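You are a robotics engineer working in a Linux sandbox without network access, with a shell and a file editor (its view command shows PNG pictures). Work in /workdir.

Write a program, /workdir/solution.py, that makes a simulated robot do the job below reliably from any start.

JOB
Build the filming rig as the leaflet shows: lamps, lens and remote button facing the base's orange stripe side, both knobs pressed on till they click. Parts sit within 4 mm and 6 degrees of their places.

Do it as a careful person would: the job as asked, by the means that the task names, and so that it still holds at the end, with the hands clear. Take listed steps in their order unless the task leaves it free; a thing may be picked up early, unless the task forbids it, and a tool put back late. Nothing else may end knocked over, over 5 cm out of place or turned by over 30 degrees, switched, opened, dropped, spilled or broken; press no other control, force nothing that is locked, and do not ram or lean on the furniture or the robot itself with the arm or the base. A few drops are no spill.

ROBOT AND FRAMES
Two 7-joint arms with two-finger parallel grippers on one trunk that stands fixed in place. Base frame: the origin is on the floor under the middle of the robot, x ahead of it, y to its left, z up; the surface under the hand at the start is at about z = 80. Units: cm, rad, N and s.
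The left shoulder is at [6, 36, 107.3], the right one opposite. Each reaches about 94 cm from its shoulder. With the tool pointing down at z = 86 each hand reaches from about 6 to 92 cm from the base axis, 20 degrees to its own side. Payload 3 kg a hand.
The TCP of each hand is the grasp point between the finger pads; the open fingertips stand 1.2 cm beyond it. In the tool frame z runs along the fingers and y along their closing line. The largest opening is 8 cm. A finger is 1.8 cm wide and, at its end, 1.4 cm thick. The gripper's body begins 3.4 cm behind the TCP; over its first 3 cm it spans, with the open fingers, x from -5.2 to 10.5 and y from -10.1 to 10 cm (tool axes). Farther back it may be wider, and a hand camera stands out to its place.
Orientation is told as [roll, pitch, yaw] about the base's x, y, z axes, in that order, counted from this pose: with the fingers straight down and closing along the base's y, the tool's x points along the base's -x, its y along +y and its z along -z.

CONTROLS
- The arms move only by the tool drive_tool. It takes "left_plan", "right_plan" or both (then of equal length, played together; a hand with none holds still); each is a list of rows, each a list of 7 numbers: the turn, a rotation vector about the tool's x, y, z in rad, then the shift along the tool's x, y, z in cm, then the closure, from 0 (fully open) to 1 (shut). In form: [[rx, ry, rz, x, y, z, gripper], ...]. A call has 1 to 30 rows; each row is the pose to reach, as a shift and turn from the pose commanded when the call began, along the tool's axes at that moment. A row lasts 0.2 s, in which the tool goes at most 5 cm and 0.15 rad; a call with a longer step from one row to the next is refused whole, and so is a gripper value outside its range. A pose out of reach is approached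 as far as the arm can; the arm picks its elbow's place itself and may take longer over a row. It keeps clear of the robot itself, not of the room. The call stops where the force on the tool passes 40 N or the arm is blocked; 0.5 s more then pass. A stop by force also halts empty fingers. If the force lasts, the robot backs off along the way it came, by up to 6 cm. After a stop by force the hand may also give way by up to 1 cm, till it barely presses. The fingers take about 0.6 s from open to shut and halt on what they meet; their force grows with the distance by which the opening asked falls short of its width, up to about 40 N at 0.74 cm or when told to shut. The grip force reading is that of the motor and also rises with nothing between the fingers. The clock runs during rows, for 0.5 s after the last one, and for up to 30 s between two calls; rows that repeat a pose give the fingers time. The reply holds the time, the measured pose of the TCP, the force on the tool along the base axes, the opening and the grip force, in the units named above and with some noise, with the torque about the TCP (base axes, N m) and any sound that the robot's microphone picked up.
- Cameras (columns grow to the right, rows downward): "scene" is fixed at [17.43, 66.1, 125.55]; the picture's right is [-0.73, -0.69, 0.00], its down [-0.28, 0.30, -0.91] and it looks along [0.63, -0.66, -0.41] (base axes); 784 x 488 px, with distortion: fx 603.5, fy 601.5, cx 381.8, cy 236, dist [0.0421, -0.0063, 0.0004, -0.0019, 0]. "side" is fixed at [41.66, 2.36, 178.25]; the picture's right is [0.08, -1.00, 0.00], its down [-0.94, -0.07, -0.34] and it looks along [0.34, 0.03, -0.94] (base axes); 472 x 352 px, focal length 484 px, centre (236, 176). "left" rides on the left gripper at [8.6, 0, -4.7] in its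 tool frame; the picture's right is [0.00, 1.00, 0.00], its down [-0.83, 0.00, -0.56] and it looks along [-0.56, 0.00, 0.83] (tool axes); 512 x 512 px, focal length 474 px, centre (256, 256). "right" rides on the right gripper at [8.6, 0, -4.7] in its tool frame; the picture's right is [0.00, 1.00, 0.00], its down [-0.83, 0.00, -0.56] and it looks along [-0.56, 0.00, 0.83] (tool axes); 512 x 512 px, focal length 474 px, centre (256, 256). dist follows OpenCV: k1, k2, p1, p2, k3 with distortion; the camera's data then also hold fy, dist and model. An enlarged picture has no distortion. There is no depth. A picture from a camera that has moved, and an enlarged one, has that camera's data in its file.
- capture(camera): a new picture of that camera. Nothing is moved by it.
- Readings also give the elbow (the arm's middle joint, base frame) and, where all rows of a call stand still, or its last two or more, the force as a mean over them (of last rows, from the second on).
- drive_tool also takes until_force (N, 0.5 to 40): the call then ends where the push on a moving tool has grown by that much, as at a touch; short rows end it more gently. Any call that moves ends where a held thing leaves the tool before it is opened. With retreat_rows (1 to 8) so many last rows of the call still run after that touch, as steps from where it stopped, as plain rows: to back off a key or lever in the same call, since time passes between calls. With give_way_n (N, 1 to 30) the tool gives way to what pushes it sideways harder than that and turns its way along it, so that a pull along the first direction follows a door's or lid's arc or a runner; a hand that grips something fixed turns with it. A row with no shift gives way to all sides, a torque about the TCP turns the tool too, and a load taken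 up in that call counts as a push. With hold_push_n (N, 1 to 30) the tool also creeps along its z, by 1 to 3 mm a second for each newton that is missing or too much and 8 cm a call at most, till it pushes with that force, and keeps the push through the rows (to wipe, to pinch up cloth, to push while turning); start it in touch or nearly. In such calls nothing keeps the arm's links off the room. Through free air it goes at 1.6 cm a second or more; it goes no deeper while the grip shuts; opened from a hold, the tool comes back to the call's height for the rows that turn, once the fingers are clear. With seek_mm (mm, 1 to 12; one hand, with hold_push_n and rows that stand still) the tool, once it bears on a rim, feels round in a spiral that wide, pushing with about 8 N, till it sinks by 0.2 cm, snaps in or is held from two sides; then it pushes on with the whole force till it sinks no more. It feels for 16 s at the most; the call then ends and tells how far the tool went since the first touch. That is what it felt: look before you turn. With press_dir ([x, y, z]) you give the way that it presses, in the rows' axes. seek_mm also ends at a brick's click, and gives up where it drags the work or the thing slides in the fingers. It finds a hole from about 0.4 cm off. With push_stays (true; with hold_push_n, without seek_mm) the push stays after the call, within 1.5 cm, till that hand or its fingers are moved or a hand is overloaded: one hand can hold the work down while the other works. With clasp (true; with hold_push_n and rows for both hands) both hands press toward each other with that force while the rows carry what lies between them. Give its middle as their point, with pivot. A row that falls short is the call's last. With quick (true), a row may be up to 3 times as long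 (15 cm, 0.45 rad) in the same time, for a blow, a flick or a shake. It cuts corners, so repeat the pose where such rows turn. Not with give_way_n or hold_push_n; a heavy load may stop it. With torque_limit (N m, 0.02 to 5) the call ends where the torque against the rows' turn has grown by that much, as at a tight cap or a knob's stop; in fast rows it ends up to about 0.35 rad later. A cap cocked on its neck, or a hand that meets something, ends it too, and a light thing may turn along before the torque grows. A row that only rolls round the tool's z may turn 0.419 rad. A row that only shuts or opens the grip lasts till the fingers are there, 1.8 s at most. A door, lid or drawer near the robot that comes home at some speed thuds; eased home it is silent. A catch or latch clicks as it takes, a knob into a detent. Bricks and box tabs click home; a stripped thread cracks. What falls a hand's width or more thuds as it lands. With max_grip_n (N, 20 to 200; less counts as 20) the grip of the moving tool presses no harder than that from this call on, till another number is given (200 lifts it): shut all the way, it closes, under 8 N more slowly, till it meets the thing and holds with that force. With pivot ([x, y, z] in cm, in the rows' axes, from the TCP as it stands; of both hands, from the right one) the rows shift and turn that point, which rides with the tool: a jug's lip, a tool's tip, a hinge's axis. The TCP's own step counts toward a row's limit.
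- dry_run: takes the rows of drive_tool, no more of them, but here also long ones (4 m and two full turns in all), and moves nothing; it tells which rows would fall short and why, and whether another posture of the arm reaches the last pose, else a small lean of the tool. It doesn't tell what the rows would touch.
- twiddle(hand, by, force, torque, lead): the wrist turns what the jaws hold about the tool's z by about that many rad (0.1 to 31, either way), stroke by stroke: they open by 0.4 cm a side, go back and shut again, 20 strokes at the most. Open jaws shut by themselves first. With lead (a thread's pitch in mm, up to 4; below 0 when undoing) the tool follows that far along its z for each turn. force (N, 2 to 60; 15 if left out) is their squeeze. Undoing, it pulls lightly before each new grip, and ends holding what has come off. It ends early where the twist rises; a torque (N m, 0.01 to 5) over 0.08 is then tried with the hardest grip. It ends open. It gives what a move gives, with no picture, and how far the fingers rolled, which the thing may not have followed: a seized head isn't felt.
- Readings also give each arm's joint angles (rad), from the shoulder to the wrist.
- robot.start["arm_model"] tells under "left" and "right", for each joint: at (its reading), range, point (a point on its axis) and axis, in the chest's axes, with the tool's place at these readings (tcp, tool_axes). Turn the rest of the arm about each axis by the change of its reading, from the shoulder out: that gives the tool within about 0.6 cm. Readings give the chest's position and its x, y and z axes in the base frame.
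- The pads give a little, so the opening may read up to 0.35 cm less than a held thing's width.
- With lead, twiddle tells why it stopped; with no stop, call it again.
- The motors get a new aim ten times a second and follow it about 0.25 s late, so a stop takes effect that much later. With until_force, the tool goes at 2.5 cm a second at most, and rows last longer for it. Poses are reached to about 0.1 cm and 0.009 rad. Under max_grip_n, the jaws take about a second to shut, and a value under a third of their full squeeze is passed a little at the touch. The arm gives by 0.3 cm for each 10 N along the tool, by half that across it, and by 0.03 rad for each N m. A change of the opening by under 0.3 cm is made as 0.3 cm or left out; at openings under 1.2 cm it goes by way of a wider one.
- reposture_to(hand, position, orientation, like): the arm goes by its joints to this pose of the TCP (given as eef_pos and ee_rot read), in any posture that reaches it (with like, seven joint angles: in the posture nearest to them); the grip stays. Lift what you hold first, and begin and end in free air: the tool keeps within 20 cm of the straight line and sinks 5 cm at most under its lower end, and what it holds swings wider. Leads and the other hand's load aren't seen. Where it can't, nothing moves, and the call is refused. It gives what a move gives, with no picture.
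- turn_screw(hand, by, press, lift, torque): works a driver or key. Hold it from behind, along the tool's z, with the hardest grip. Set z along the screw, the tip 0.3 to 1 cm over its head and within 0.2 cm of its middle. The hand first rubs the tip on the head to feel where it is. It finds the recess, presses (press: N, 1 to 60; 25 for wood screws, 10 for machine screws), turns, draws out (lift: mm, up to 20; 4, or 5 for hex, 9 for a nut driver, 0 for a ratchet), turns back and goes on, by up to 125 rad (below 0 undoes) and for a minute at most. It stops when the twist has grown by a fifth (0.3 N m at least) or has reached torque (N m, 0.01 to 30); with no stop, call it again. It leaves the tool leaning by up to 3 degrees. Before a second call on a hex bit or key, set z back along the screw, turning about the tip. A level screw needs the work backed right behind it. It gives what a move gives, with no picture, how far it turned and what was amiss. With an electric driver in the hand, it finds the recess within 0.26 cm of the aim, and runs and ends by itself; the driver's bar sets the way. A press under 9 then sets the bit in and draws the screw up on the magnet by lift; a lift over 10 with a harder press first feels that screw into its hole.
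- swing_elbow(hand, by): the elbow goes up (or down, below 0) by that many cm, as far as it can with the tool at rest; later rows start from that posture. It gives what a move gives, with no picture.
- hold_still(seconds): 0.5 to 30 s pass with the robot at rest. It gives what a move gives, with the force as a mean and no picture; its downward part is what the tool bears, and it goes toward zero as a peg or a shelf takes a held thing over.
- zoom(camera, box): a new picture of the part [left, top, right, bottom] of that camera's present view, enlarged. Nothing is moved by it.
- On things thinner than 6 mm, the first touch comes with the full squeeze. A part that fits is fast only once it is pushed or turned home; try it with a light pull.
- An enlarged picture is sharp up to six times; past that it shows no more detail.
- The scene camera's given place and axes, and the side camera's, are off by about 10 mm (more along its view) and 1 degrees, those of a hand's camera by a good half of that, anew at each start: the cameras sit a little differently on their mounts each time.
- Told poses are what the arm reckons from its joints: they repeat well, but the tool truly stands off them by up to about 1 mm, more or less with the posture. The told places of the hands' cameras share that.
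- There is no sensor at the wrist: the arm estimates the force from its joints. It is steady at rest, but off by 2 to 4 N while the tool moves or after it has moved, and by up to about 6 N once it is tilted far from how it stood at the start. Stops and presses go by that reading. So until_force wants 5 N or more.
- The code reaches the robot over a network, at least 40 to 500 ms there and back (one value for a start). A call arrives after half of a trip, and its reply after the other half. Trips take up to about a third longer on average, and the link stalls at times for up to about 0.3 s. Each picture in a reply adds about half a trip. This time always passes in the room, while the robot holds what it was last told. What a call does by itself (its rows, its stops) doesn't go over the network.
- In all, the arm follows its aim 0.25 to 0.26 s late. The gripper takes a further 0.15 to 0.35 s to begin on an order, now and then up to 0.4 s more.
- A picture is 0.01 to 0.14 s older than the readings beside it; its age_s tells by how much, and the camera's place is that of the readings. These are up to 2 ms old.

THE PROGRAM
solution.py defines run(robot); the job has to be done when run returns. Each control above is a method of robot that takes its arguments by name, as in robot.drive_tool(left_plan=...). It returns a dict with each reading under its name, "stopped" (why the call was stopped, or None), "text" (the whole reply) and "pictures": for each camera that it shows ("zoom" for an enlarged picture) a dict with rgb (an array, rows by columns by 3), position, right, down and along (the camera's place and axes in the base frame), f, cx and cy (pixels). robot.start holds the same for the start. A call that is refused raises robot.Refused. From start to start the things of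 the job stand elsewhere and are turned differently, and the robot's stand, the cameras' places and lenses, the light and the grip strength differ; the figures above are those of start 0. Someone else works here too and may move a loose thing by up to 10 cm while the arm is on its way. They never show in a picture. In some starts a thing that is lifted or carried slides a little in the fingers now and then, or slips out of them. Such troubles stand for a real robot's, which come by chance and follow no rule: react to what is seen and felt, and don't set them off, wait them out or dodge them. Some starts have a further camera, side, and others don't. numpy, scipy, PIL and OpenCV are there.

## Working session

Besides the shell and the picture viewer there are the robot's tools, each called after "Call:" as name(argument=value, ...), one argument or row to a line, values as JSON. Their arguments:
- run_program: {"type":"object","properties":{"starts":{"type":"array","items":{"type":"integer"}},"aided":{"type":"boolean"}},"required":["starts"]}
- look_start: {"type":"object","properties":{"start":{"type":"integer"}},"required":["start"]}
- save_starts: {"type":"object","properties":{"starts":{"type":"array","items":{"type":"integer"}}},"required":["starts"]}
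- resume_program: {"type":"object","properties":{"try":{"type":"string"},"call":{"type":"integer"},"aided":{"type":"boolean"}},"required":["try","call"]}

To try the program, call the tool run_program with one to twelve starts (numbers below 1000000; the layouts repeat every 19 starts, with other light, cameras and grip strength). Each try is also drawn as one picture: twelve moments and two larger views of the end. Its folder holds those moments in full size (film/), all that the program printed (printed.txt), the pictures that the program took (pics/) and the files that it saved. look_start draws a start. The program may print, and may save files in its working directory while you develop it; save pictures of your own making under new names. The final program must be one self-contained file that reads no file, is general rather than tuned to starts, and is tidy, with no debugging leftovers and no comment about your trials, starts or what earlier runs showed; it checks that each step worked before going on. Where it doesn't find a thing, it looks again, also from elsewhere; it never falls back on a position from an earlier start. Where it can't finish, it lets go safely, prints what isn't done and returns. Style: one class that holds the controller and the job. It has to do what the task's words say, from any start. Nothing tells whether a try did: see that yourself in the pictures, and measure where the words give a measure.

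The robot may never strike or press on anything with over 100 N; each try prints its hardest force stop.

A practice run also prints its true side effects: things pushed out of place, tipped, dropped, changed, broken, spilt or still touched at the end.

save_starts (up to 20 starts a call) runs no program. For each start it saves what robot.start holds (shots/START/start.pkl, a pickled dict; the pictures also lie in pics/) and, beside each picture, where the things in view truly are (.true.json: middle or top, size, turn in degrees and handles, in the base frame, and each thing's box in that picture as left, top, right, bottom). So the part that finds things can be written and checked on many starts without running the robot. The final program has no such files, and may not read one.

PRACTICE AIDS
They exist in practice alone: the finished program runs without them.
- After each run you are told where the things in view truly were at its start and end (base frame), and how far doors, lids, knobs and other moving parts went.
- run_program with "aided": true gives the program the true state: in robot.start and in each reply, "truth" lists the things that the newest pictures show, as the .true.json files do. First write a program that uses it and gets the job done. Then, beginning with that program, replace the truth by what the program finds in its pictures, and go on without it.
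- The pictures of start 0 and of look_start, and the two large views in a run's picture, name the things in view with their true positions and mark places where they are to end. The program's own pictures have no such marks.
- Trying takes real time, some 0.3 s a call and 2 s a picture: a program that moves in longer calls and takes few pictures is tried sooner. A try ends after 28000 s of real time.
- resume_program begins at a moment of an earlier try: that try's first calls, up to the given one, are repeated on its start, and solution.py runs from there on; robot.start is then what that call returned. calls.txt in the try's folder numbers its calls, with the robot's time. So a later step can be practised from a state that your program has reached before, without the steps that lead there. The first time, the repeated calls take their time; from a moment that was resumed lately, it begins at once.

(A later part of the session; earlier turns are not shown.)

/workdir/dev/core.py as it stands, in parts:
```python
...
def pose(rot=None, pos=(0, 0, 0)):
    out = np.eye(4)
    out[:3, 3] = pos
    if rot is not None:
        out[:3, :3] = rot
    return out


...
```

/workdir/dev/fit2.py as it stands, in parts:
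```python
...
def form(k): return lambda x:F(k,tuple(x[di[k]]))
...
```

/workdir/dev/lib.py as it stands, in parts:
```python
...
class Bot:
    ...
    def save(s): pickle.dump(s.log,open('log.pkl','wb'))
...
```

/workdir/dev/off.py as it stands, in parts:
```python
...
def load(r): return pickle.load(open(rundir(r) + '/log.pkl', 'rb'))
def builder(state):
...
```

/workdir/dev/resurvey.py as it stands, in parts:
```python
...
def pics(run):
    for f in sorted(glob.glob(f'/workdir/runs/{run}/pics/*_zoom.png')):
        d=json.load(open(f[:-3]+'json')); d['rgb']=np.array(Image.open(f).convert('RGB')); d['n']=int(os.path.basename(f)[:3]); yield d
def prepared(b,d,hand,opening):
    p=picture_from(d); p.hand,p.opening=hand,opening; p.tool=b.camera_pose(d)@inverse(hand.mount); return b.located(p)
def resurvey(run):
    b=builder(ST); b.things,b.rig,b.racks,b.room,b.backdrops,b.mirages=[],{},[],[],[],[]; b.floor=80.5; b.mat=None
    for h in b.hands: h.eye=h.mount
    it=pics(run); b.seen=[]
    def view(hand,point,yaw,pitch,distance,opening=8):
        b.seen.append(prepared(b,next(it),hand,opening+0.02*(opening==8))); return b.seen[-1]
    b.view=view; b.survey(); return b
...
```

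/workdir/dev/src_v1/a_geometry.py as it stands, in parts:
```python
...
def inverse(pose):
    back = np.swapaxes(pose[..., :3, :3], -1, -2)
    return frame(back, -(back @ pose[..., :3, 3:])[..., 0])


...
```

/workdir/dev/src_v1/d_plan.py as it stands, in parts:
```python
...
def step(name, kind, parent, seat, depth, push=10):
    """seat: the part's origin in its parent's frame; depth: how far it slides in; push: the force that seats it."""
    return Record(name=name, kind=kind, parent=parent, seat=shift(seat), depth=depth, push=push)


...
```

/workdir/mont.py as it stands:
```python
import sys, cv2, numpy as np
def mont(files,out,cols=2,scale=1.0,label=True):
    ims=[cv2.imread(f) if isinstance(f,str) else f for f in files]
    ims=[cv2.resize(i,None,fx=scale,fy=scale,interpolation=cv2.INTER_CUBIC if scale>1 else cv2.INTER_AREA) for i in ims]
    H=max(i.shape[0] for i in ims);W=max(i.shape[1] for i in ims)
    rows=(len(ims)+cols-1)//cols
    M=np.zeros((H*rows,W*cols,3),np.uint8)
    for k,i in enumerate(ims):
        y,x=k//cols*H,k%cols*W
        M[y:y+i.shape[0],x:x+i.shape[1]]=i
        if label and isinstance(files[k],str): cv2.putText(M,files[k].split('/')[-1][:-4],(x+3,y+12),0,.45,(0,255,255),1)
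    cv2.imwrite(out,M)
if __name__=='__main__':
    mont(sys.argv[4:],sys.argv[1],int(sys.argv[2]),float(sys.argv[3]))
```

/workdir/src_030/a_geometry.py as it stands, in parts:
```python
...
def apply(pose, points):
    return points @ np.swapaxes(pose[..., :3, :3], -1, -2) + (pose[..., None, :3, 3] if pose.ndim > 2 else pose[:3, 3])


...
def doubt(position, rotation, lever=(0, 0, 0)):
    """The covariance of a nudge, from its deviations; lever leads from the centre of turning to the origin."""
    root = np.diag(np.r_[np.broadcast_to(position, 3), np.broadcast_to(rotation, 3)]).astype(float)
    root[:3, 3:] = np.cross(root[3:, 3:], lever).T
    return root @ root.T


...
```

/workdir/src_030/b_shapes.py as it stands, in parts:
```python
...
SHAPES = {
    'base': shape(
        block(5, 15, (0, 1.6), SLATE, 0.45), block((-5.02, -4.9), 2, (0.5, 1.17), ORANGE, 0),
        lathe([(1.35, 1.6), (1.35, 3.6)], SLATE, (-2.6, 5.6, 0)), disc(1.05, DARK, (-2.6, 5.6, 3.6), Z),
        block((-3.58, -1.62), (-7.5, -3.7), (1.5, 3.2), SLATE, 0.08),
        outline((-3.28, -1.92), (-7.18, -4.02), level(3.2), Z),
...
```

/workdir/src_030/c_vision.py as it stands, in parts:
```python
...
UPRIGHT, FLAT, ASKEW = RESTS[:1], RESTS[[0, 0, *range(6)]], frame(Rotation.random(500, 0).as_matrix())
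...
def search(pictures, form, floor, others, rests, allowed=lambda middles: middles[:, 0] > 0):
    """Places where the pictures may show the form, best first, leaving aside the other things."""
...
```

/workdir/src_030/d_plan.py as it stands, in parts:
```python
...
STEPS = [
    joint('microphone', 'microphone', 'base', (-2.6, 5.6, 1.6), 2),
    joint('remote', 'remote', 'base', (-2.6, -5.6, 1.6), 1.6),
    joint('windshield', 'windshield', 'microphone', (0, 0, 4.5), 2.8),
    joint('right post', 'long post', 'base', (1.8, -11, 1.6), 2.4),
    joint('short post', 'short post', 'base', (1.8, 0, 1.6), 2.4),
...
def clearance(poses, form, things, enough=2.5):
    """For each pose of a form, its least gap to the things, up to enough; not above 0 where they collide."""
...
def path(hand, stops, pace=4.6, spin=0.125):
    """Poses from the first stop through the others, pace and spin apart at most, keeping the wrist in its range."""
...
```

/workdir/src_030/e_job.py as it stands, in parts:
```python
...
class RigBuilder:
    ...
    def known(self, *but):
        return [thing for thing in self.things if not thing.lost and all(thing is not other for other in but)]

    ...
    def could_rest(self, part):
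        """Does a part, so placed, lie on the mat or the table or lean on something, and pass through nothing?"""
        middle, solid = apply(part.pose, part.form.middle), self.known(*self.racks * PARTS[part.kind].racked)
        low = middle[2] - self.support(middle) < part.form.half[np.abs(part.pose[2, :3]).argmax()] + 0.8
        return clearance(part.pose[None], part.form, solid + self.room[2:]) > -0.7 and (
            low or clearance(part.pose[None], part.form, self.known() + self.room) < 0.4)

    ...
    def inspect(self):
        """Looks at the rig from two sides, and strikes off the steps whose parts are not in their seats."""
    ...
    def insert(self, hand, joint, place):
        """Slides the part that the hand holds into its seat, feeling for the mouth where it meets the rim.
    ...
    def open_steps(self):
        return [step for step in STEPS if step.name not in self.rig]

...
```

```bash
cd /workdir; cat dev/harness.py; ls dev; cut -c1-200 runs/031_start216/calls.txt | sed -n 300,352p; nproc
```

```text
# ================================================================ DEV HARNESS
import pickle as _pk, time as _tm, traceback as _tb
np.set_printoptions(precision=3, suppress=True, linewidth=200)
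_DROPS = DROPSPEC; _ARMED = [None, 0]; _TODO = []; _RNG = [None]; _STEP = [None]
_LOG = []; _F = [None]; _B = [None]; _N = [0]
def _w(*a):
    b = _B[0]
    if _F[0]: print(f"[{b.reading.get('time_s', 0):6.1f} c{_N[0]}]", *a, file=_F[0], flush=True)
def _snapthing(t): return dict(kind=t.kind, pose=t.pose.copy(), cov=t.cov, lost=t.lost, strayed=t.strayed, step=t.step and t.step.name)
def _state(b):
    return dict(things=[_snapthing(t) for t in b.things], floor=b.floor, mat=b.mat and b.mat.pose,
                hands=[{k: (list(v) if k == 'failures' else v if k != 'load' else v and [t is v for t in b.things].index(True)) for k, v in vars(h).items()} for h in b.hands], working=b.working and b.working.name)
class _Spy:
    def __init__(s, r): s._r = r; s.start = r.start; s.Refused = r.Refused
    def __getattr__(s, n):
        f = getattr(s._r, n)
        def g(**k):
            _N[0] += 1
            if not _B[0].__dict__.get('working') or _B[0].working.load is None: _ARMED[0] = None
            cut = n == 'drive_tool' and _ARMED[0] is not None and 'until_force' not in k
            if cut:
                key = next(a for a in k if a.endswith('_plan')); rows = k[key]
                if _ARMED[0] >= len(rows) and _ARMED[1] == 0: _ARMED[0] -= len(rows); _ARMED[1] = 1; cut = False
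                else:
                    i = min(_ARMED[0], len(rows) - 1); rows = (rows + rows[-1:] * 4)[:i + 4]; _ARMED[0] = None
                    k = {**k, key: [r_[:6] + [max(0, 1 - (_B[0].working.span + 1.5) / 8) if j >= i else r_[6]] for j, r_ in enumerate(rows)]}
                    _w('DROP', _B[0].working.load.kind, 'row', i)
            try:
                r = f(**k)
                if cut: r['stopped'] = 'the held thing left the tool'
            except Exception as e: _w('REFUSED', n, str(e)[:300]); raise
            if n == 'zoom':
                d = dict(r['pictures']['zoom']); d['jpg'] = cv2.imencode('.png', d.pop('rgb'))[1]
                _LOG.append(dict(data=d, cam=k['camera'], call=_N[0], state=_state(_B[0]), width=_B[0].reading[k['camera'] + '_grip_width'], fits=[], truth=r.get('truth')))
                _w('picture', len(_LOG) - 1)
            elif n == 'dry_run':
                if 'every row is in reach' not in r['text']: _w('dry', r['text'][:260].replace('\n', ' '))
            else:
                h = k.get('hand') or ('left' if 'left_plan' in k else 'right')
                o = {a: b for a, b in k.items() if not a.endswith('_plan') and a != 'press_dir'}
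                extra = [l for l in r['text'].split('\n') if any(w in l for w in ('sound', 'heard', 'click', 'thud', 'first touch', 'short'))]
                _w(n[:5], h[0], len(k.get(h + '_plan', [])), o or '', r[h + '_eef_pos'], 'F', r[h + '_contact_force'], 'w', r[h + '_grip_width'], 'j', np.round(r[h + '_joint angles'], 1).tolist(), (r['stopped'] or '')[:50], *extra)
            return r
        return g
def _wrap(name, after=None):
    f = getattr(RigBuilder, name)
    def g(self, *a, **k):
        t0 = _tm.process_time()
        try: r = f(self, *a, **k)
        except Exception as e:
            _w('EXC in', name, repr(e)); raise
        if after: after(self, r, _tm.process_time() - t0, *a)
        return r
    setattr(RigBuilder, name, g)
_obs = observe
def observe(picture, form, belief, others=()):
    r = _obs(picture, form, belief, others)
    kind = next((k for k, v in SHAPES.items() if v is form), 'fingers')
    if _B[0] and _B[0].mat is not None:
        d = r and difference(r.pose, belief.pose)
        _w('  obs', kind, r and f'q{r.quality:.2f} s{r.share:.2f} d{d[:3].round(2)} {np.degrees(d[3:]).round(1)} sd{np.sqrt(np.diag(r.cov))[:3].round(2)}')
        if _LOG: _LOG[-1]['fits'].append(dict(kind=kind, prior=belief.pose, cov=belief.cov, pose=r and r.pose, q=r and r.quality))
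    return r
def _deg(p): return np.degrees(difference(p, np.eye(4))[3:]).round(1)
def _after_survey(b, r, t):
    _w('survey cpu', round(t), 'floor', round(b.floor, 3), 'mat', b.mat.pose[:3, 3], 'eyes', *[difference(h.eye, h.mount) for h in b.hands])
    for t in b.things: _w('  ', t.kind, 'LOST' if t.lost else (apply(t.pose, t.form.middle).round(2), _deg(t.pose)))
def _after_plan(b, m, t, step):
    _STEP[0] = step.name
    o = [(np.degrees(bearing(m.hand, p)[0][:2]).round(), round(np.degrees(bearing(m.hand, p)[1])), round(float(spare_reach(m.hand, p)), 1)) for p in (m.part.pose @ m.alike @ m.grasp, m.place @ m.grasp)]
    _w('PLAN', step.name, m.hand.name, f'cost {m.cost:.1f} w{m.width}', '' if m.joint is step else 'STATION ' + (m.joint.name if m.joint else str(m.place[:3, 3].round())), m.grasp[:3, 3], *o[0], '->', *o[1], f'cpu {t:.1f}')
def _after_step(b, r, t, step):
    if step.name in b.rig:
        seat = b.rig[step.parent].pose @ step.seat
        d = difference(nearest_alike(step.kind, b.rig[step.name].pose, seat), seat)
        _w('DONE', step.name, d[:3].round(2), np.degrees(d[3:]).round(1), 'abs', apply(b.rig[step.name].pose, SHAPES[step.kind].middle).round(2), _deg(b.rig[step.name].pose))
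def _after_find(b, r, t, part):
    _w('FOUND', part.kind, apply(part.pose, part.form.middle).round(2), _deg(part.pose), 'cpu', round(t), _true(part))
def _after_inspect(b, r, t):
    _w('INSPECTED open', [s.name for s in b.open_steps()][:3], 'lost', [t.kind for t in b.things if t.lost])
_NAMES = {'base': 'rig base', 'lamp': 'lamp head', 'battery': 'battery pack'}
def _true(t):
    tr = _LOG and _LOG[-1]['truth']
    if not tr: return ''
    tr = tr['things'] if isinstance(tr, dict) else tr
    m = apply(t.pose, t.form.middle); c = [x for x in tr if _NAMES.get(t.kind, t.kind) in x['name']]
    if not c: return 'no truth'
    x = min(c, key=lambda x: norm(m - x['centre'])); e = m - x['centre']
    return f"err {e.round(2)} tilt {x['tilt']}/{np.degrees(np.arccos(np.clip(t.pose[2, 2], -1, 1))):.0f}" + (' BIG' if norm(e) > .45 else '')
def _after_track(b, r, t, picture, thing, *d):
    if b.mat is not None and _true(thing): _w('  trk', thing.kind, r, _true(thing))
_wrap('track', _after_track)
def _after_clasp(b, r, t, *a):
    if r and _STEP[0] in _TODO:
        _TODO.remove(_STEP[0]); _ARMED[:] = [int(_RNG[0].integers(1, 10)), 0]
_wrap('clasp', _after_clasp)
_wrap('survey', _after_survey); _wrap('plan', _after_plan); _wrap('advance', _after_step); _wrap('find_again', _after_find); _wrap('inspect', _after_inspect)
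def _after_pick(b, r, t, kind, pictures, least, *a):
    if b.backdrops: _w('  pick', kind, len(pictures), least, f'cpu {t:.0f}')
_wrap('pick_out', _after_pick)
def _after_accept(b, r, t, part, place, least):
    if b.backdrops: _w('  accept' if r else '  reject', part.kind, f'q{place.quality:.2f} e{place.evidence:.0f}', apply(place.pose, part.form.middle).round(1), _true(part) if r else '')
_wrap('accept', _after_accept)
for _n in ('drag', 'find_in_seat', 'take', 'insert', 'stand', 'press_knob', 'recover', 'set_down'): _wrap(_n, (lambda n: lambda b, r, t, *a: _w('<', n, r if isinstance(r, (bool, np.bool_)) else ''))(_n))
_init = RigBuilder.__init__
def _newinit(self, robot):
    _B[0] = self; _init(self, _Spy(robot))
    _RNG[0] = np.random.default_rng(int(robot.start['pictures']['left']['rgb'].sum()))
    if isinstance(_DROPS, int): _TODO[:] = [STEPS[i].name for i in _RNG[0].permutation(16)[:_DROPS]]
    else: _TODO[:] = _DROPS
    if _TODO: _w('to drop', _TODO)
RigBuilder.__init__ = _newinit
_RESUME = RESUMESPEC
def _restore(b, robot):
    L = _pk.load(open(f'/workdir/runs/{_RESUME[0]}/log.pkl', 'rb')); e = next(x for x in L['log'] if x['call'] == _RESUME[1]); st = e['state']
    def things(st): return [Record(kind=t['kind'], form=SHAPES[t['kind']], pose=t['pose'], cov=t['cov'], lost=t['lost'], strayed=t.get('strayed', False), step=next((s for s in STEPS if s.name == t['step']), None)) for t in st['things']]
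    b.robot = _Spy(robot); b.things = things(st); b.floor = st['floor']; b.clicks = 0; b.mirages = []
    b.rig = {t.step.name: t for t in b.things if t.step}; b.rig['base'] = b.things[0]; b.racks = [t for t in b.things if t.kind.endswith('rack')]
    b.hands = [Record(**{'failures': [], **h}) for h in st['hands']]
    for h in b.hands: h.load = None if h.load is None else b.things[h.load]
    b.working = next(h for h in b.hands if h.name == st['working']); b.mat = Record(form=SHAPES['mat'], pose=st['mat']); b.room = [b.mat, *surroundings(b.mat.pose)]
    b.reading = robot.hold_still(seconds=0.5); _N[0] = _RESUME[1] + 1
    b.robot.start = {'left_joint angles': [-0.012, -0.119, -0.005, 2.063, 0.0, 1.197, -0.017], 'right_joint angles': [0.171, -0.044, 0.082, 1.998, 0.003, 1.187, 0.251]}
    b.backdrops = []; _LOG[:] = L['log'][:13]
    for x in L['log'][:12]:
        d = dict(x['data']); d['rgb'] = cv2.imdecode(d['jpg'], 1); p = picture_from(d); p.hand = next(h for h in b.hands if h.name == x['cam']); p.opening = x['width']
        p.tool = b.camera_pose(d) @ inverse(p.hand.mount); b.backdrops.append(backdrop(b.located(p), [t for t in things(L['log'][12]['state']) if t.kind in PARTS and not t.lost]))
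    b.survey = lambda: None
    _RNG[0] = np.random.default_rng(1); _TODO[:] = _DROPS or []
if _RESUME:
    def _newinit(self, robot): _B[0] = self; self.reading = {}; _restore(self, robot)
    RigBuilder.__init__ = _newinit
_run = run
def run(robot):
    _F[0] = open('trace.txt', 'w')
    try: _run(robot)
    except Exception:
        _w(_tb.format_exc()); print('FAILED', _tb.format_exc()[-400:])
    finally:
        b = _B[0]
        _pk.dump(dict(log=_LOG, end=_state(b)), open('log.pkl', 'wb'))
        print('time', b.reading['time_s'], 'done', len(b.rig) - 1)
__pycache__
ba.py
base_a.txt
base_b.txt
core.py
dropgen.py
drops0.pkl
drops1.pkl
droptest.py
edgeq.py
elbow.py
elbowfit.py
exp_wind.py
finds.py
fit1.py
fit2.py
fit3.py
harness.py
he3.pkl
he6.pkl
kin.py
lean.py
lib.py
lm.py
models.py
off.py
quick.py
replan.py
resurvey.py
simplan.py
src_v1
stats.pkl
surveycheck.py
sv.py
t1.py
t2.py
t3.py
t4.py
t5.py
t6.py
t7.py
tri.py
vt.py
300 671.4 s drive_tool
301 671.5 s zoom
302 675.0 s drive_tool
303 679.1 s drive_tool
304 679.2 s zoom
305 683.6 s drive_tool
306 683.8 s zoom
307 702.2 s drive_tool
308 705.0 s drive_tool
309 705.2 s zoom
310 708.6 s drive_tool
311 708.8 s zoom
312 712.4 s drive_tool
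313 715.5 s drive_tool
314 715.7 s zoom
315 733.5 s drive_tool
316 737.2 s drive_tool
317 737.4 s zoom
318 740.9 s drive_tool
319 741.0 s zoom
320 766.6 s drive_tool
321 766.8 s zoom
322 770.3 s drive_tool
323 770.4 s zoom
324 772.1 s drive_tool
325 775.3 s drive_tool
326 775.4 s zoom
327 783.0 s drive_tool
328 785.2 s drive_tool
329 785.3 s zoom
330 787.6 s drive_tool
331 790.7 s drive_tool
332 790.8 s zoom
333 793.5 s drive_tool
334 793.6 s zoom
335 795.8 s drive_tool
336 798.4 s drive_tool
337 798.5 s zoom
338 801.9 s drive_tool
339 802.1 s zoom
340 815.0 s drive_tool
341 815.2 s zoom
342 818.6 s drive_tool
343 818.8 s zoom
344 832.5 s drive_tool
345 832.6 s zoom
346 836.1 s drive_tool
347 836.2 s zoom
348 857.4 s drive_tool
349 857.6 s zoom
350 861.0 s drive_tool
351 861.2 s zoom
352 870.8 s drive_tool
2
```

```bash
cd /workdir; python3 - <<'E'
from PIL import Image, ImageDraw
import glob,os
fs=sorted(glob.glob('runs/031_start216/pics/*_zoom.png'))
fs=[f for f in fs if 300<int(os.path.basename(f)[:3])<352]
print(fs)
fs=fs[-12:]
W=400
im=Image.new('RGB',(4*W,3*W))
for i,f in enumerate(fs):
    t=Image.open(f).convert('RGB').resize((W,W)); ImageDraw.Draw(t).text((3,3),os.path.basename(f),fill='yellow'); im.paste(t,((i%4)*W,(i//4)*W))
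im.save('/tmp/m216.png')
E
```

```text
['runs/031_start216/pics/303_zoom.png', 'runs/031_start216/pics/305_zoom.png', 'runs/031_start216/pics/309_zoom.png', 'runs/031_start216/pics/311_zoom.png', 'runs/031_start216/pics/313_zoom.png', 'runs/031_start216/pics/315_zoom.png', 'runs/031_start216/pics/318_zoom.png', 'runs/031_start216/pics/320_zoom.png', 'runs/031_start216/pics/323_zoom.png', 'runs/031_start216/pics/325_zoom.png', 'runs/031_start216/pics/329_zoom.png', 'runs/031_start216/pics/331_zoom.png', 'runs/031_start216/pics/334_zoom.png', 'runs/031_start216/pics/336_zoom.png', 'runs/031_start216/pics/339_zoom.png', 'runs/031_start216/pics/342_zoom.png', 'runs/031_start216/pics/344_zoom.png', 'runs/031_start216/pics/347_zoom.png', 'runs/031_start216/pics/349_zoom.png']
```

View /tmp/m216.png

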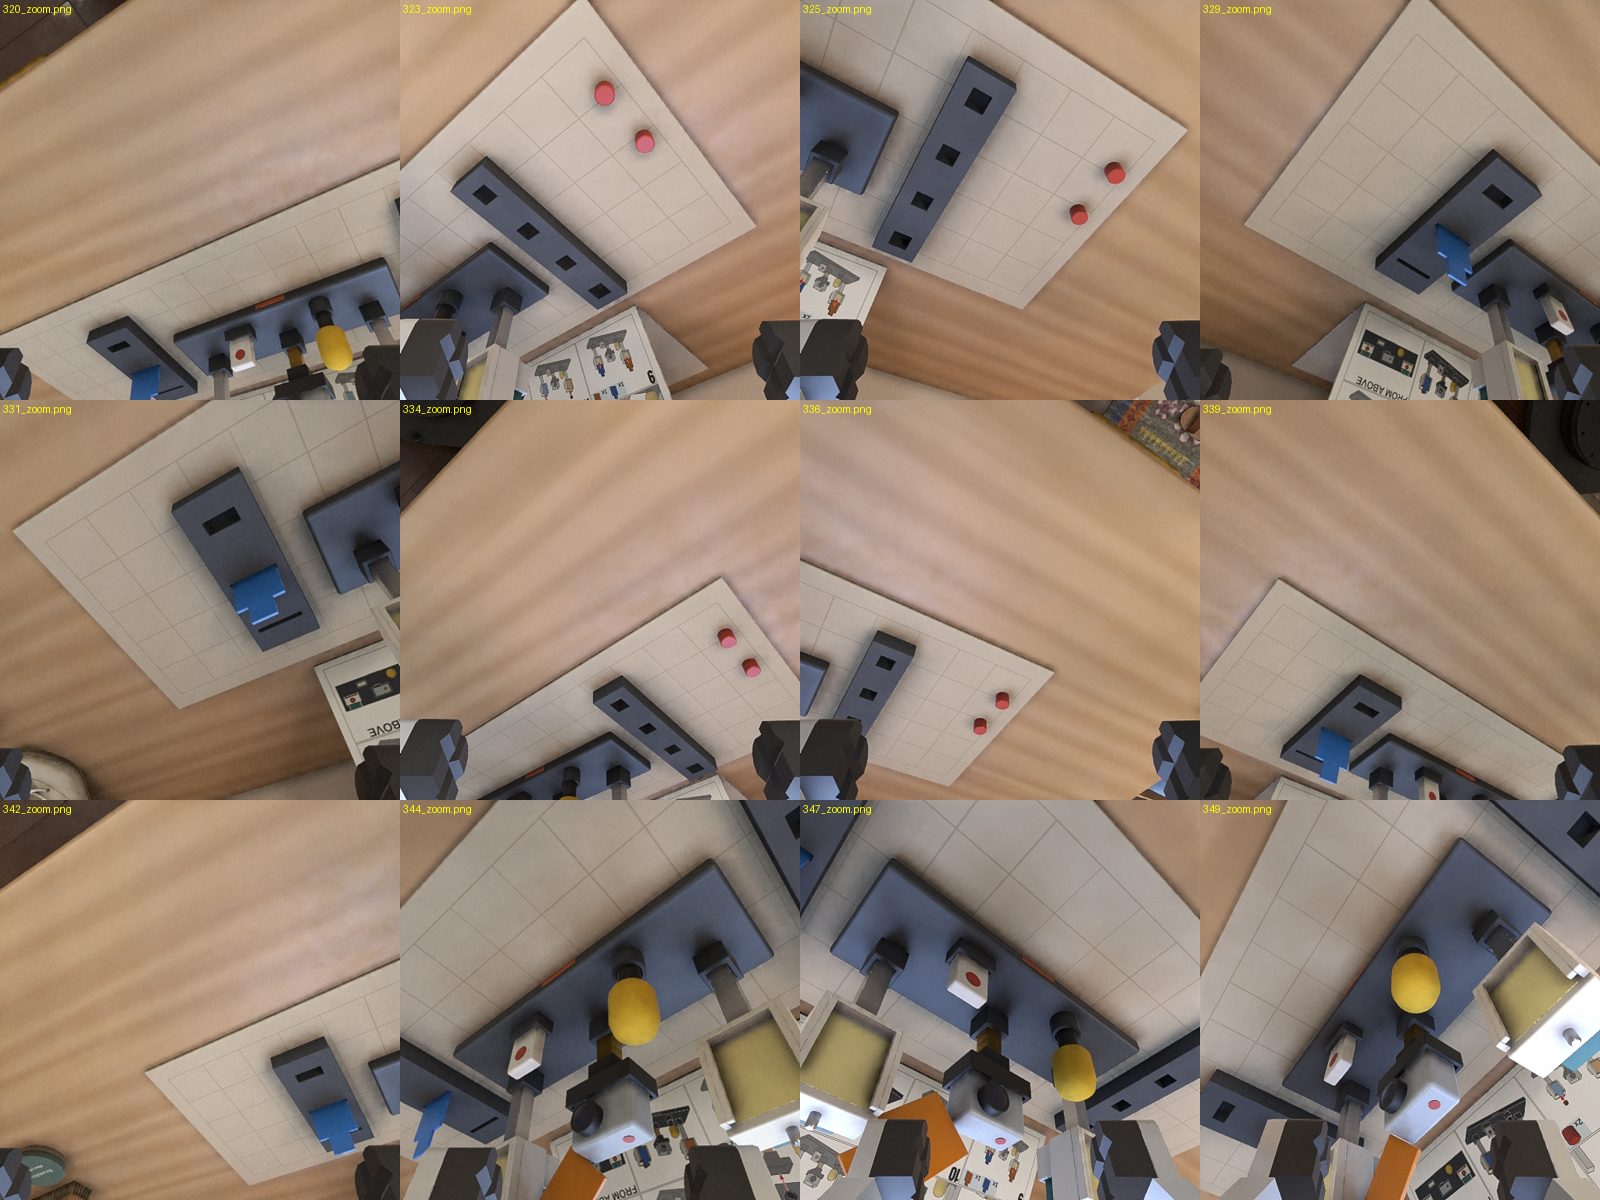

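```bash
cd /workdir; ls -ld --time-style=full-iso runs/029* runs/030* runs/031* src_030 | awk '{print $7,$9}'; ls -l --time-style=full-iso runs/031*/printed.txt runs/030*/printed.txt runs/031*/solution.py | awk '{print $7,$9}'; cat dev/resurvey.py; cat runs/031_start216/pics/344_zoom.json; ls runs/031_start216/pics | grep png | tr '\n' ' '; awk '{print $1,$2,$4}' runs/031_start216/calls.txt | sed -n 195,260p | tr '\n' ';'
```

```text
06:51:32.932926501 runs/029_start190
06:55:44.492935171 runs/029_start191
06:48:57.740921153 runs/029_start194
06:47:36.892918366 runs/029_start197
06:48:41.136920580 runs/029_start201
06:55:18.920934290 runs/029_start208
07:30:38.889007353 runs/030_start184
07:23:13.764992012 runs/030_start185
07:27:43.485001308 runs/030_start187
07:22:45.992991055 runs/030_start192
07:21:22.264988170 runs/030_start205
07:21:36.616988664 runs/030_start207
07:52:35.785052739 runs/031_start199
07:53:36.625054836 runs/031_start202
07:57:47.045063467 runs/031_start209
07:54:46.625057248 runs/031_start215
08:00:50.421069786 runs/031_start216
08:01:42.033071565 runs/031_start227
06:57:37.788645780 src_030
07:30:00.239165893 runs/030_start184/printed.txt
07:22:49.148991164 runs/030_start185/printed.txt
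07:27:14.357000304 runs/030_start187/printed.txt
07:22:23.044990264 runs/030_start192/printed.txt
07:20:59.040987369 runs/030_start205/printed.txt
07:21:12.605882573 runs/030_start207/printed.txt
07:52:10.949051883 runs/031_start199/printed.txt
07:33:23.067123692 runs/031_start199/solution.py
07:53:09.225053892 runs/031_start202/printed.txt
07:32:53.517431815 runs/031_start202/solution.py
07:57:03.337061960 runs/031_start209/printed.txt
07:32:53.454417238 runs/031_start209/solution.py
07:54:16.845056222 runs/031_start215/printed.txt
07:32:53.732528642 runs/031_start215/solution.py
07:59:56.425067926 runs/031_start216/printed.txt
07:32:53.652702286 runs/031_start216/solution.py
08:01:11.718063156 runs/031_start227/printed.txt
07:33:27.216404671 runs/031_start227/solution.py
"""resurvey.py RUN...: replays the survey from the pictures of a run without harness"""
import sys; sys.path.insert(0,'/workdir/dev')
from off import *
import glob, json, os
from PIL import Image
ST=load('024_start152')['end']
def pics(run):
    for f in sorted(glob.glob(f'/workdir/runs/{run}/pics/*_zoom.png')):
        d=json.load(open(f[:-3]+'json')); d['rgb']=np.array(Image.open(f).convert('RGB')); d['n']=int(os.path.basename(f)[:3]); yield d
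def prepared(b,d,hand,opening):
    p=picture_from(d); p.hand,p.opening=hand,opening; p.tool=b.camera_pose(d)@inverse(hand.mount); return b.located(p)
def resurvey(run):
    b=builder(ST); b.things,b.rig,b.racks,b.room,b.backdrops,b.mirages=[],{},[],[],[],[]; b.floor=80.5; b.mat=None
    for h in b.hands: h.eye=h.mount
    it=pics(run); b.seen=[]
    def view(hand,point,yaw,pitch,distance,opening=8):
        b.seen.append(prepared(b,next(it),hand,opening+0.02*(opening==8))); return b.seen[-1]
    b.view=view; b.survey(); return b
if __name__=='__main__':
    for run in sys.argv[1:]:
        b=resurvey(run); base=b.rig['base']
        print(run,'base',base.pose[:3,3].round(2),'mat rel',(inverse(base.pose)@b.mat.pose)[:3,3].round(2),np.degrees(difference(b.mat.pose,base.pose)[5]).round(2))
        for t in b.things:
            if t.kind in('battery','knob'): print('  ',t.kind,t.lost,apply(t.pose,t.form.middle).round(2),t.pose[:3,2].round(2))
{"position": [50.1, 4.71, 108.24], "right": [0.645, 0.7642, -0.0007], "down": [0.5928, -0.4998, 0.6315], "along": [0.4823, -0.4078, -0.7754], "f": 473.9, "cx": 256.0, "cy": 256.0, "age_s": 0.042}000_left.png 000_right.png 000_scene.png 000_side.png 003_zoom.png 006_zoom.png 008_zoom.png 011_zoom.png 013_zoom.png 016_zoom.png 020_zoom.png 022_zoom.png 025_zoom.png 027_zoom.png 030_zoom.png 032_zoom.png 038_zoom.png 045_zoom.png 048_zoom.png 053_zoom.png 058_zoom.png 065_zoom.png 068_zoom.png 073_zoom.png 076_zoom.png 083_zoom.png 086_zoom.png 091_zoom.png 094_zoom.png 101_zoom.png 104_zoom.png 108_zoom.png 113_zoom.png 120_zoom.png 122_zoom.png 127_zoom.png 130_zoom.png 137_zoom.png 139_zoom.png 143_zoom.png 147_zoom.png 155_zoom.png 157_zoom.png 162_zoom.png 167_zoom.png 174_zoom.png 176_zoom.png 181_zoom.png 184_zoom.png 192_zoom.png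 194_zoom.png 198_zoom.png 204_zoom.png 210_zoom.png 213_zoom.png 217_zoom.png 221_zoom.png 228_zoom.png 230_zoom.png 234_zoom.png 238_zoom.png 244_zoom.png 246_zoom.png 251_zoom.png 254_zoom.png 264_zoom.png 266_zoom.png 268_zoom.png 270_zoom.png 273_zoom.png 276_zoom.png 278_zoom.png 283_zoom.png 285_zoom.png 288_zoom.png 292_zoom.png 294_zoom.png 297_zoom.png 300_zoom.png 303_zoom.png 305_zoom.png 309_zoom.png 311_zoom.png 313_zoom.png 315_zoom.png 318_zoom.png 320_zoom.png 323_zoom.png 325_zoom.png 329_zoom.png 331_zoom.png 334_zoom.png 336_zoom.png 339_zoom.png 342_zoom.png 344_zoom.png 347_zoom.png 349_zoom.png 353_zoom.png 355_zoom.png 358_zoom.png 361_zoom.png 364_zoom.png 366_zoom.png 368_zoom.png 371_zoom.png 375_zoom.png 378_zoom.png 380_zoom.png 383_zoom.png 385_zoom.png 387_zoom.png 389_zoom.png 392_zoom.png 394_zoom.png 396_zoom.png 398_zoom.png 401_zoom.png 404_zoom.png 407_zoom.png 409_zoom.png 413_zoom.png 415_zoom.png 418_zoom.png 420_zoom.png 195 378.7 zoom;196 382.1 drive_tool;197 382.2 zoom;198 387.0 drive_tool;199 388.2 drive_tool;200 390.0 drive_tool;201 390.2 zoom;202 391.5 dry_run;203 395.1 drive_tool;204 395.2 zoom;205 396.7 drive_tool;206 398.5 drive_tool;207 400.2 drive_tool;208 401.3 drive_tool;209 405.8 drive_tool;210 405.9 zoom;211 409.6 drive_tool;212 409.7 zoom;213 414.6 drive_tool;214 415.9 drive_tool;215 417.7 drive_tool;216 417.8 zoom;217 419.3 dry_run;218 424.1 drive_tool;219 424.2 zoom;220 425.8 drive_tool;221 427.6 drive_tool;222 428.9 drive_tool;223 430.3 drive_tool;224 433.2 drive_tool;225 435.6 drive_tool;226 439.8 drive_tool;227 441.4 drive_tool;228 441.5 zoom;229 445.8 drive_tool;230 445.9 zoom;231 454.6 drive_tool;232 454.8 zoom;233 459.0 drive_tool;234 459.1 zoom;235 463.9 drive_tool;236 464.0 zoom;237 467.4 drive_tool;238 471.7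 drive_tool;239 471.8 zoom;240 476.1 drive_tool;241 476.3 zoom;242 491.3 drive_tool;243 497.0 reposture_to;244 499.7 drive_tool;245 499.9 zoom;246 503.2 drive_tool;247 503.3 zoom;248 506.0 drive_tool;249 509.1 drive_tool;250 509.3 zoom;251 526.0 drive_tool;252 529.1 drive_tool;253 529.3 zoom;254 532.8 drive_tool;255 532.9 zoom;256 534.7 drive_tool;257 537.8 drive_tool;258 538.0 zoom;259 541.5 drive_tool;260 543.6 drive_tool;
```

```bash
cd /workdir; cat dev/off.py; cat > dev/top216.py <<'E'
import sys; sys.path.insert(0,'/workdir/dev')
from resurvey import *
import pickle,time
b=resurvey('031_start216')
P={d['n']:d for d in pics('031_start216') if d['n']>=250}
for s in STEPS[:12]:
    t=next(t for t in b.things if t.kind==s.kind and not t.step)
    t.pose=b.rig[s.parent].pose@s.seat; t.cov=doubt(0.1,0.03); t.step=s; t.lost=False; b.rig[s.name]=t
f=next(t for t in b.things if t.kind=='orange filter'); f.lost=True
R=b.hands[1]
pp=[prepared(b,P[n],R,8.02) for n in (264,266)]
b.views_of_rig=lambda:pp
b.inspect(); print([s.name for s in b.open_steps()])
st=dict(things=[dict(kind=t.kind,pose=t.pose,cov=t.cov,lost=t.lost,strayed=t.strayed,step=t.step and t.step.name) for t in b.things],floor=b.floor,mat=b.mat.pose,
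  hands=[{k:v for k,v in vars(h).items()} for h in b.hands],working='right')
pickle.dump(st,open('/tmp/st216.pkl','wb'))
print(b.floor,b.rig['base'].pose.round(2))
E
time python3 dev/top216.py
python3 - <<'E'
from PIL import Image, ImageDraw
W=512
im=Image.new('RGB',(3*W,2*W))
for i,n in enumerate((251,254,264,266,268,270)):
    t=Image.open(f'/workdir/runs/031_start216/pics/{n}_zoom.png').convert('RGB').resize((W,W)); ImageDraw.Draw(t).text((3,3),str(n),fill='yellow'); im.paste(t,((i%3)*W,(i//3)*W))
im.save('/tmp/m216.png')
E
```

```text
"""offline helpers: rebuild the builder from a run's log"""
import pickle, glob, sys, types, os
sys.path.insert(0,'/workdir')
import numpy as np, cv2
np.set_printoptions(precision=3, suppress=True, linewidth=200)
G = {}
exec(''.join(open(f).read() for f in sorted(glob.glob('/workdir/src/[a-e]_*.py'))), G)
globals().update({k: v for k, v in G.items() if not k.startswith('__')})
from mont import mont
def rundir(r):
    return r if os.path.isdir(r) else sorted(glob.glob(f'/workdir/runs/*{r}'))[-1]
def load(r): return pickle.load(open(rundir(r) + '/log.pkl', 'rb'))
def builder(state):
    b = RigBuilder.__new__(RigBuilder)
    b.floor = state['floor']; b.failed_moves = []; b.mirages = []; b.rig = {}; b.things = []
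    for t in state['things']:
        st = next((s for s in STEPS if s.name == t['step']), None)
        b.things.append(Record(kind=t['kind'], form=SHAPES[t['kind']], pose=t['pose'], cov=t['cov'], lost=t['lost'], strayed=t.get('strayed', False), step=st))
        if st: b.rig[st.name] = b.things[-1]
        if t['kind'] == 'base': b.rig['base'] = b.things[-1]
    b.racks = [t for t in b.things if t.kind.endswith('rack')]
    b.hands = [Record(**{'failures': [], **h}) for h in state['hands']]
    for h in b.hands: h.load = b.things[h.load] if isinstance(h.load, int) and h.load is not None and h.load is not False else None
    if state['mat'] is not None:
        b.mat = Record(form=SHAPES['mat'], pose=state['mat'], lost=False)
        b.room = [b.mat, *surroundings(b.mat.pose)]
    b.working = b.hands[0]
    return b
def pic(e, hands=None):
    d = dict(e['data']); d['rgb'] = cv2.imdecode(d['jpg'], 1)
    p = picture_from(d); p.rgb = d['rgb']
    h = Record(**next(h for h in (hands or e['state']['hands']) if h['name'] == e['cam']))
    p.hand, p.opening = h, e['width']
    p.tool = RigBuilder.camera_pose(d) @ inverse(h.mount); p.camera = p.tool @ h.eye
    return RigBuilder.located(p)
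def draw(p, items, z=2, others=()):
    im = cv2.resize(p.rgb[..., ::-1].copy(), None, fx=z, fy=z, interpolation=cv2.INTER_CUBIC)
    for form, pose, col in items:
        rows = edges_seen(form, apply(inverse(pose), p.camera[:3, 3]))
        pts = apply(pose, rows[:, :3]); pts = pts[shown(p, pts, others)] if len(pts) else pts
        for u, v in project(p, pts)[0] if len(pts) else []:
            cv2.circle(im, (int(((u + .5) * z - .5) * 16), int(((v + .5) * z - .5) * 16)), 14, col, -1, cv2.LINE_AA, 4)
    return im
def show(r, idx, out, z=1.5, cols=2, crop=None, marks=True):
    L = load(r); ims = []
    for i in idx:
        e = L['log'][i]; p = pic(e, L['end']['hands']); items = []
        for f in e['fits'] if marks else []:
            if f['pose'] is not None and f['kind'] in SHAPES: items.append((SHAPES[f['kind']], f['pose'], (255, 0, 255) if f['q'] > .45 else (255, 0, 0)))
        im = draw(p, items, z)
        if crop: im = im[int(crop[1] * z):int(crop[3] * z), int(crop[0] * z):int(crop[2] * z)].copy()
        cv2.putText(im, str(i), (5, 20), 0, .7, (255, 255, 0), 2); ims.append(im)
    mont(ims, out, cols, 1)
if __name__ == '__main__':
    a = sys.argv
    show(a[1], [int(x) for x in a[2].split()], a[3], float(a[4]) if len(a) > 4 else 1.5, int(a[5]) if len(a) > 5 else 2, [int(x) for x in a[6].split()] if len(a) > 6 and a[6] else None, len(a) <= 7)
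['orange filter', 'blue filter', 'right knob', 'left knob']
80.48182375002497 [[ 1.    0.    0.   67.34]
 [-0.    1.   -0.   -9.89]
 [-0.    0.    1.   80.45]
 [ 0.    0.    0.    1.  ]]
real	1m31.003s
user	2m0.547s
sys	0m0.584s
```

View /tmp/m216.png

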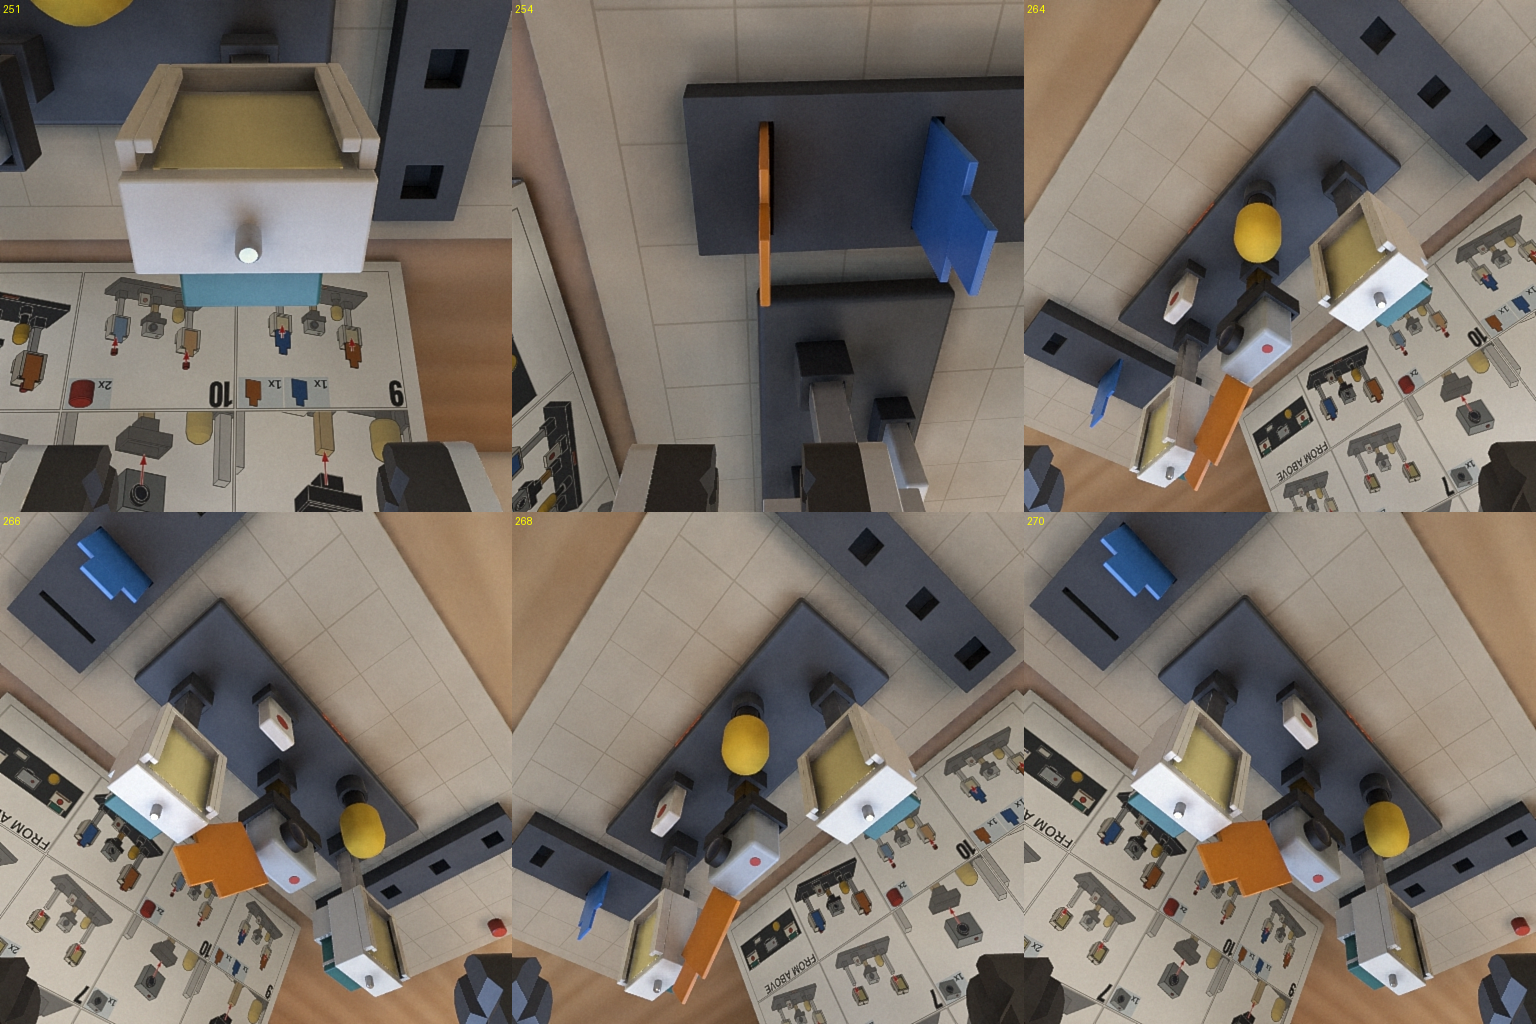

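```bash
cd /workdir; cat > dev/top2.py <<'E'
import sys; sys.path.insert(0,'/workdir/dev')
from resurvey import *
import pickle,time
st=pickle.load(open('/tmp/st216.pkl','rb'))
b=builder(st); R=b.hands[1]
P={d['n']:d for d in pics('031_start216') if d['n'] in (268,270)}
pp=[prepared(b,P[n],R,8.02) for n in (268,270)]
base=b.rig['base']
def over(points): 
    return (np.abs(apply(inverse(base.pose),points)[...,:2])<[7,17]).all(-1)
for h in (4,6,8,10,12,14,16):
    t=time.process_time()
    pl=search(pp,SHAPES['orange filter'],b.floor+h,b.known(),ASKEW,over)
    for p in pl[:2]:
        p.kind='orange filter'
        print(h,apply(p.pose,p.form.middle).round(1),f'q{p.quality:.2f} e{p.evidence:.0f}',b.could_rest(p),clearance(p.pose[None],p.form,b.known()),p.pose[2,:3])
    print('  cpu',round(time.process_time()-t,1))
E
time python3 dev/top2.py; grep -n "def in_front" -A6 src/e_job.py
```

```text
4 [ 75.7 -21.5  89.3] q0.47 e30 [False] [1.069] [-0.289 -0.808 -0.513]
4 [ 75.1 -18.8  88.4] q0.55 e28 [False] [1.315] [ 0.3   -0.919  0.257]
  cpu 4.1
6 [ 74.3 -19.1  90.8] q0.60 e38 [ True] [0.349] [-0.29  -0.629 -0.721]
6 [ 71.9 -19.9  90.9] q0.33 e8 [False] [-1.594] [ 0.252 -0.556  0.792]
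  cpu 1.8
8 [ 73.8 -18.7  92.1] q0.54 e33 [ True] [0.354] [ 0.295 -0.826  0.48 ]
8 [ 72.7 -16.2  92.5] q0.48 e26 [ True] [0.352] [-0.292  0.807  0.513]
  cpu 3.4
10 [ 73.4 -18.6  93.1] q0.48 e20 [ True] [0.206] [ 0.294  0.877 -0.38 ]
10 [ 71.4 -15.4  94.9] q0.38 e16 [ True] [0.053] [-0.25  -0.75  -0.612]
  cpu 3.6
12 [ 69.9 -15.5  96.8] q0.61 e69 [ True] [-0.087] [ 0.057 -0.74   0.67 ]
12 [ 69.9 -15.5  96.8] q0.61 e69 [ True] [-0.09] [-0.057  0.741  0.669]
  cpu 4.2
14 [ 70.8 -14.5  96.3] q0.29 e3 [ True] [0.194] [-0.297  0.953 -0.065]
14 [ 70.1 -13.4  97.4] q0.29 e5 [False] [0.951] [-0.284  0.929  0.235]
  cpu 3.5
16 [ 68.6 -12.1  99.3] q0.28 e3 [False] [2.176] [ 0.366 -0.86   0.357]
16 [ 69.3 -12.2  98.2] q0.27 e-2 [False] [1.639] [-0.289 -0.949 -0.125]
  cpu 3.5
270:    def in_front(self, points):
271-        return (apply(inverse(self.mat.pose), points)[..., 0] < 20) & (points[..., 0] > 25)
272-
273-    def in_rack(self, points):
274-        lowered = points * [1, 1, 0] + (self.floor + 1) * Z
275-        return np.any([inside(rack, lowered) for rack in self.racks] + [points[..., 0] < 0], 0)
276-
real	0m21.277s
user	0m27.015s
sys	0m0.269s
```

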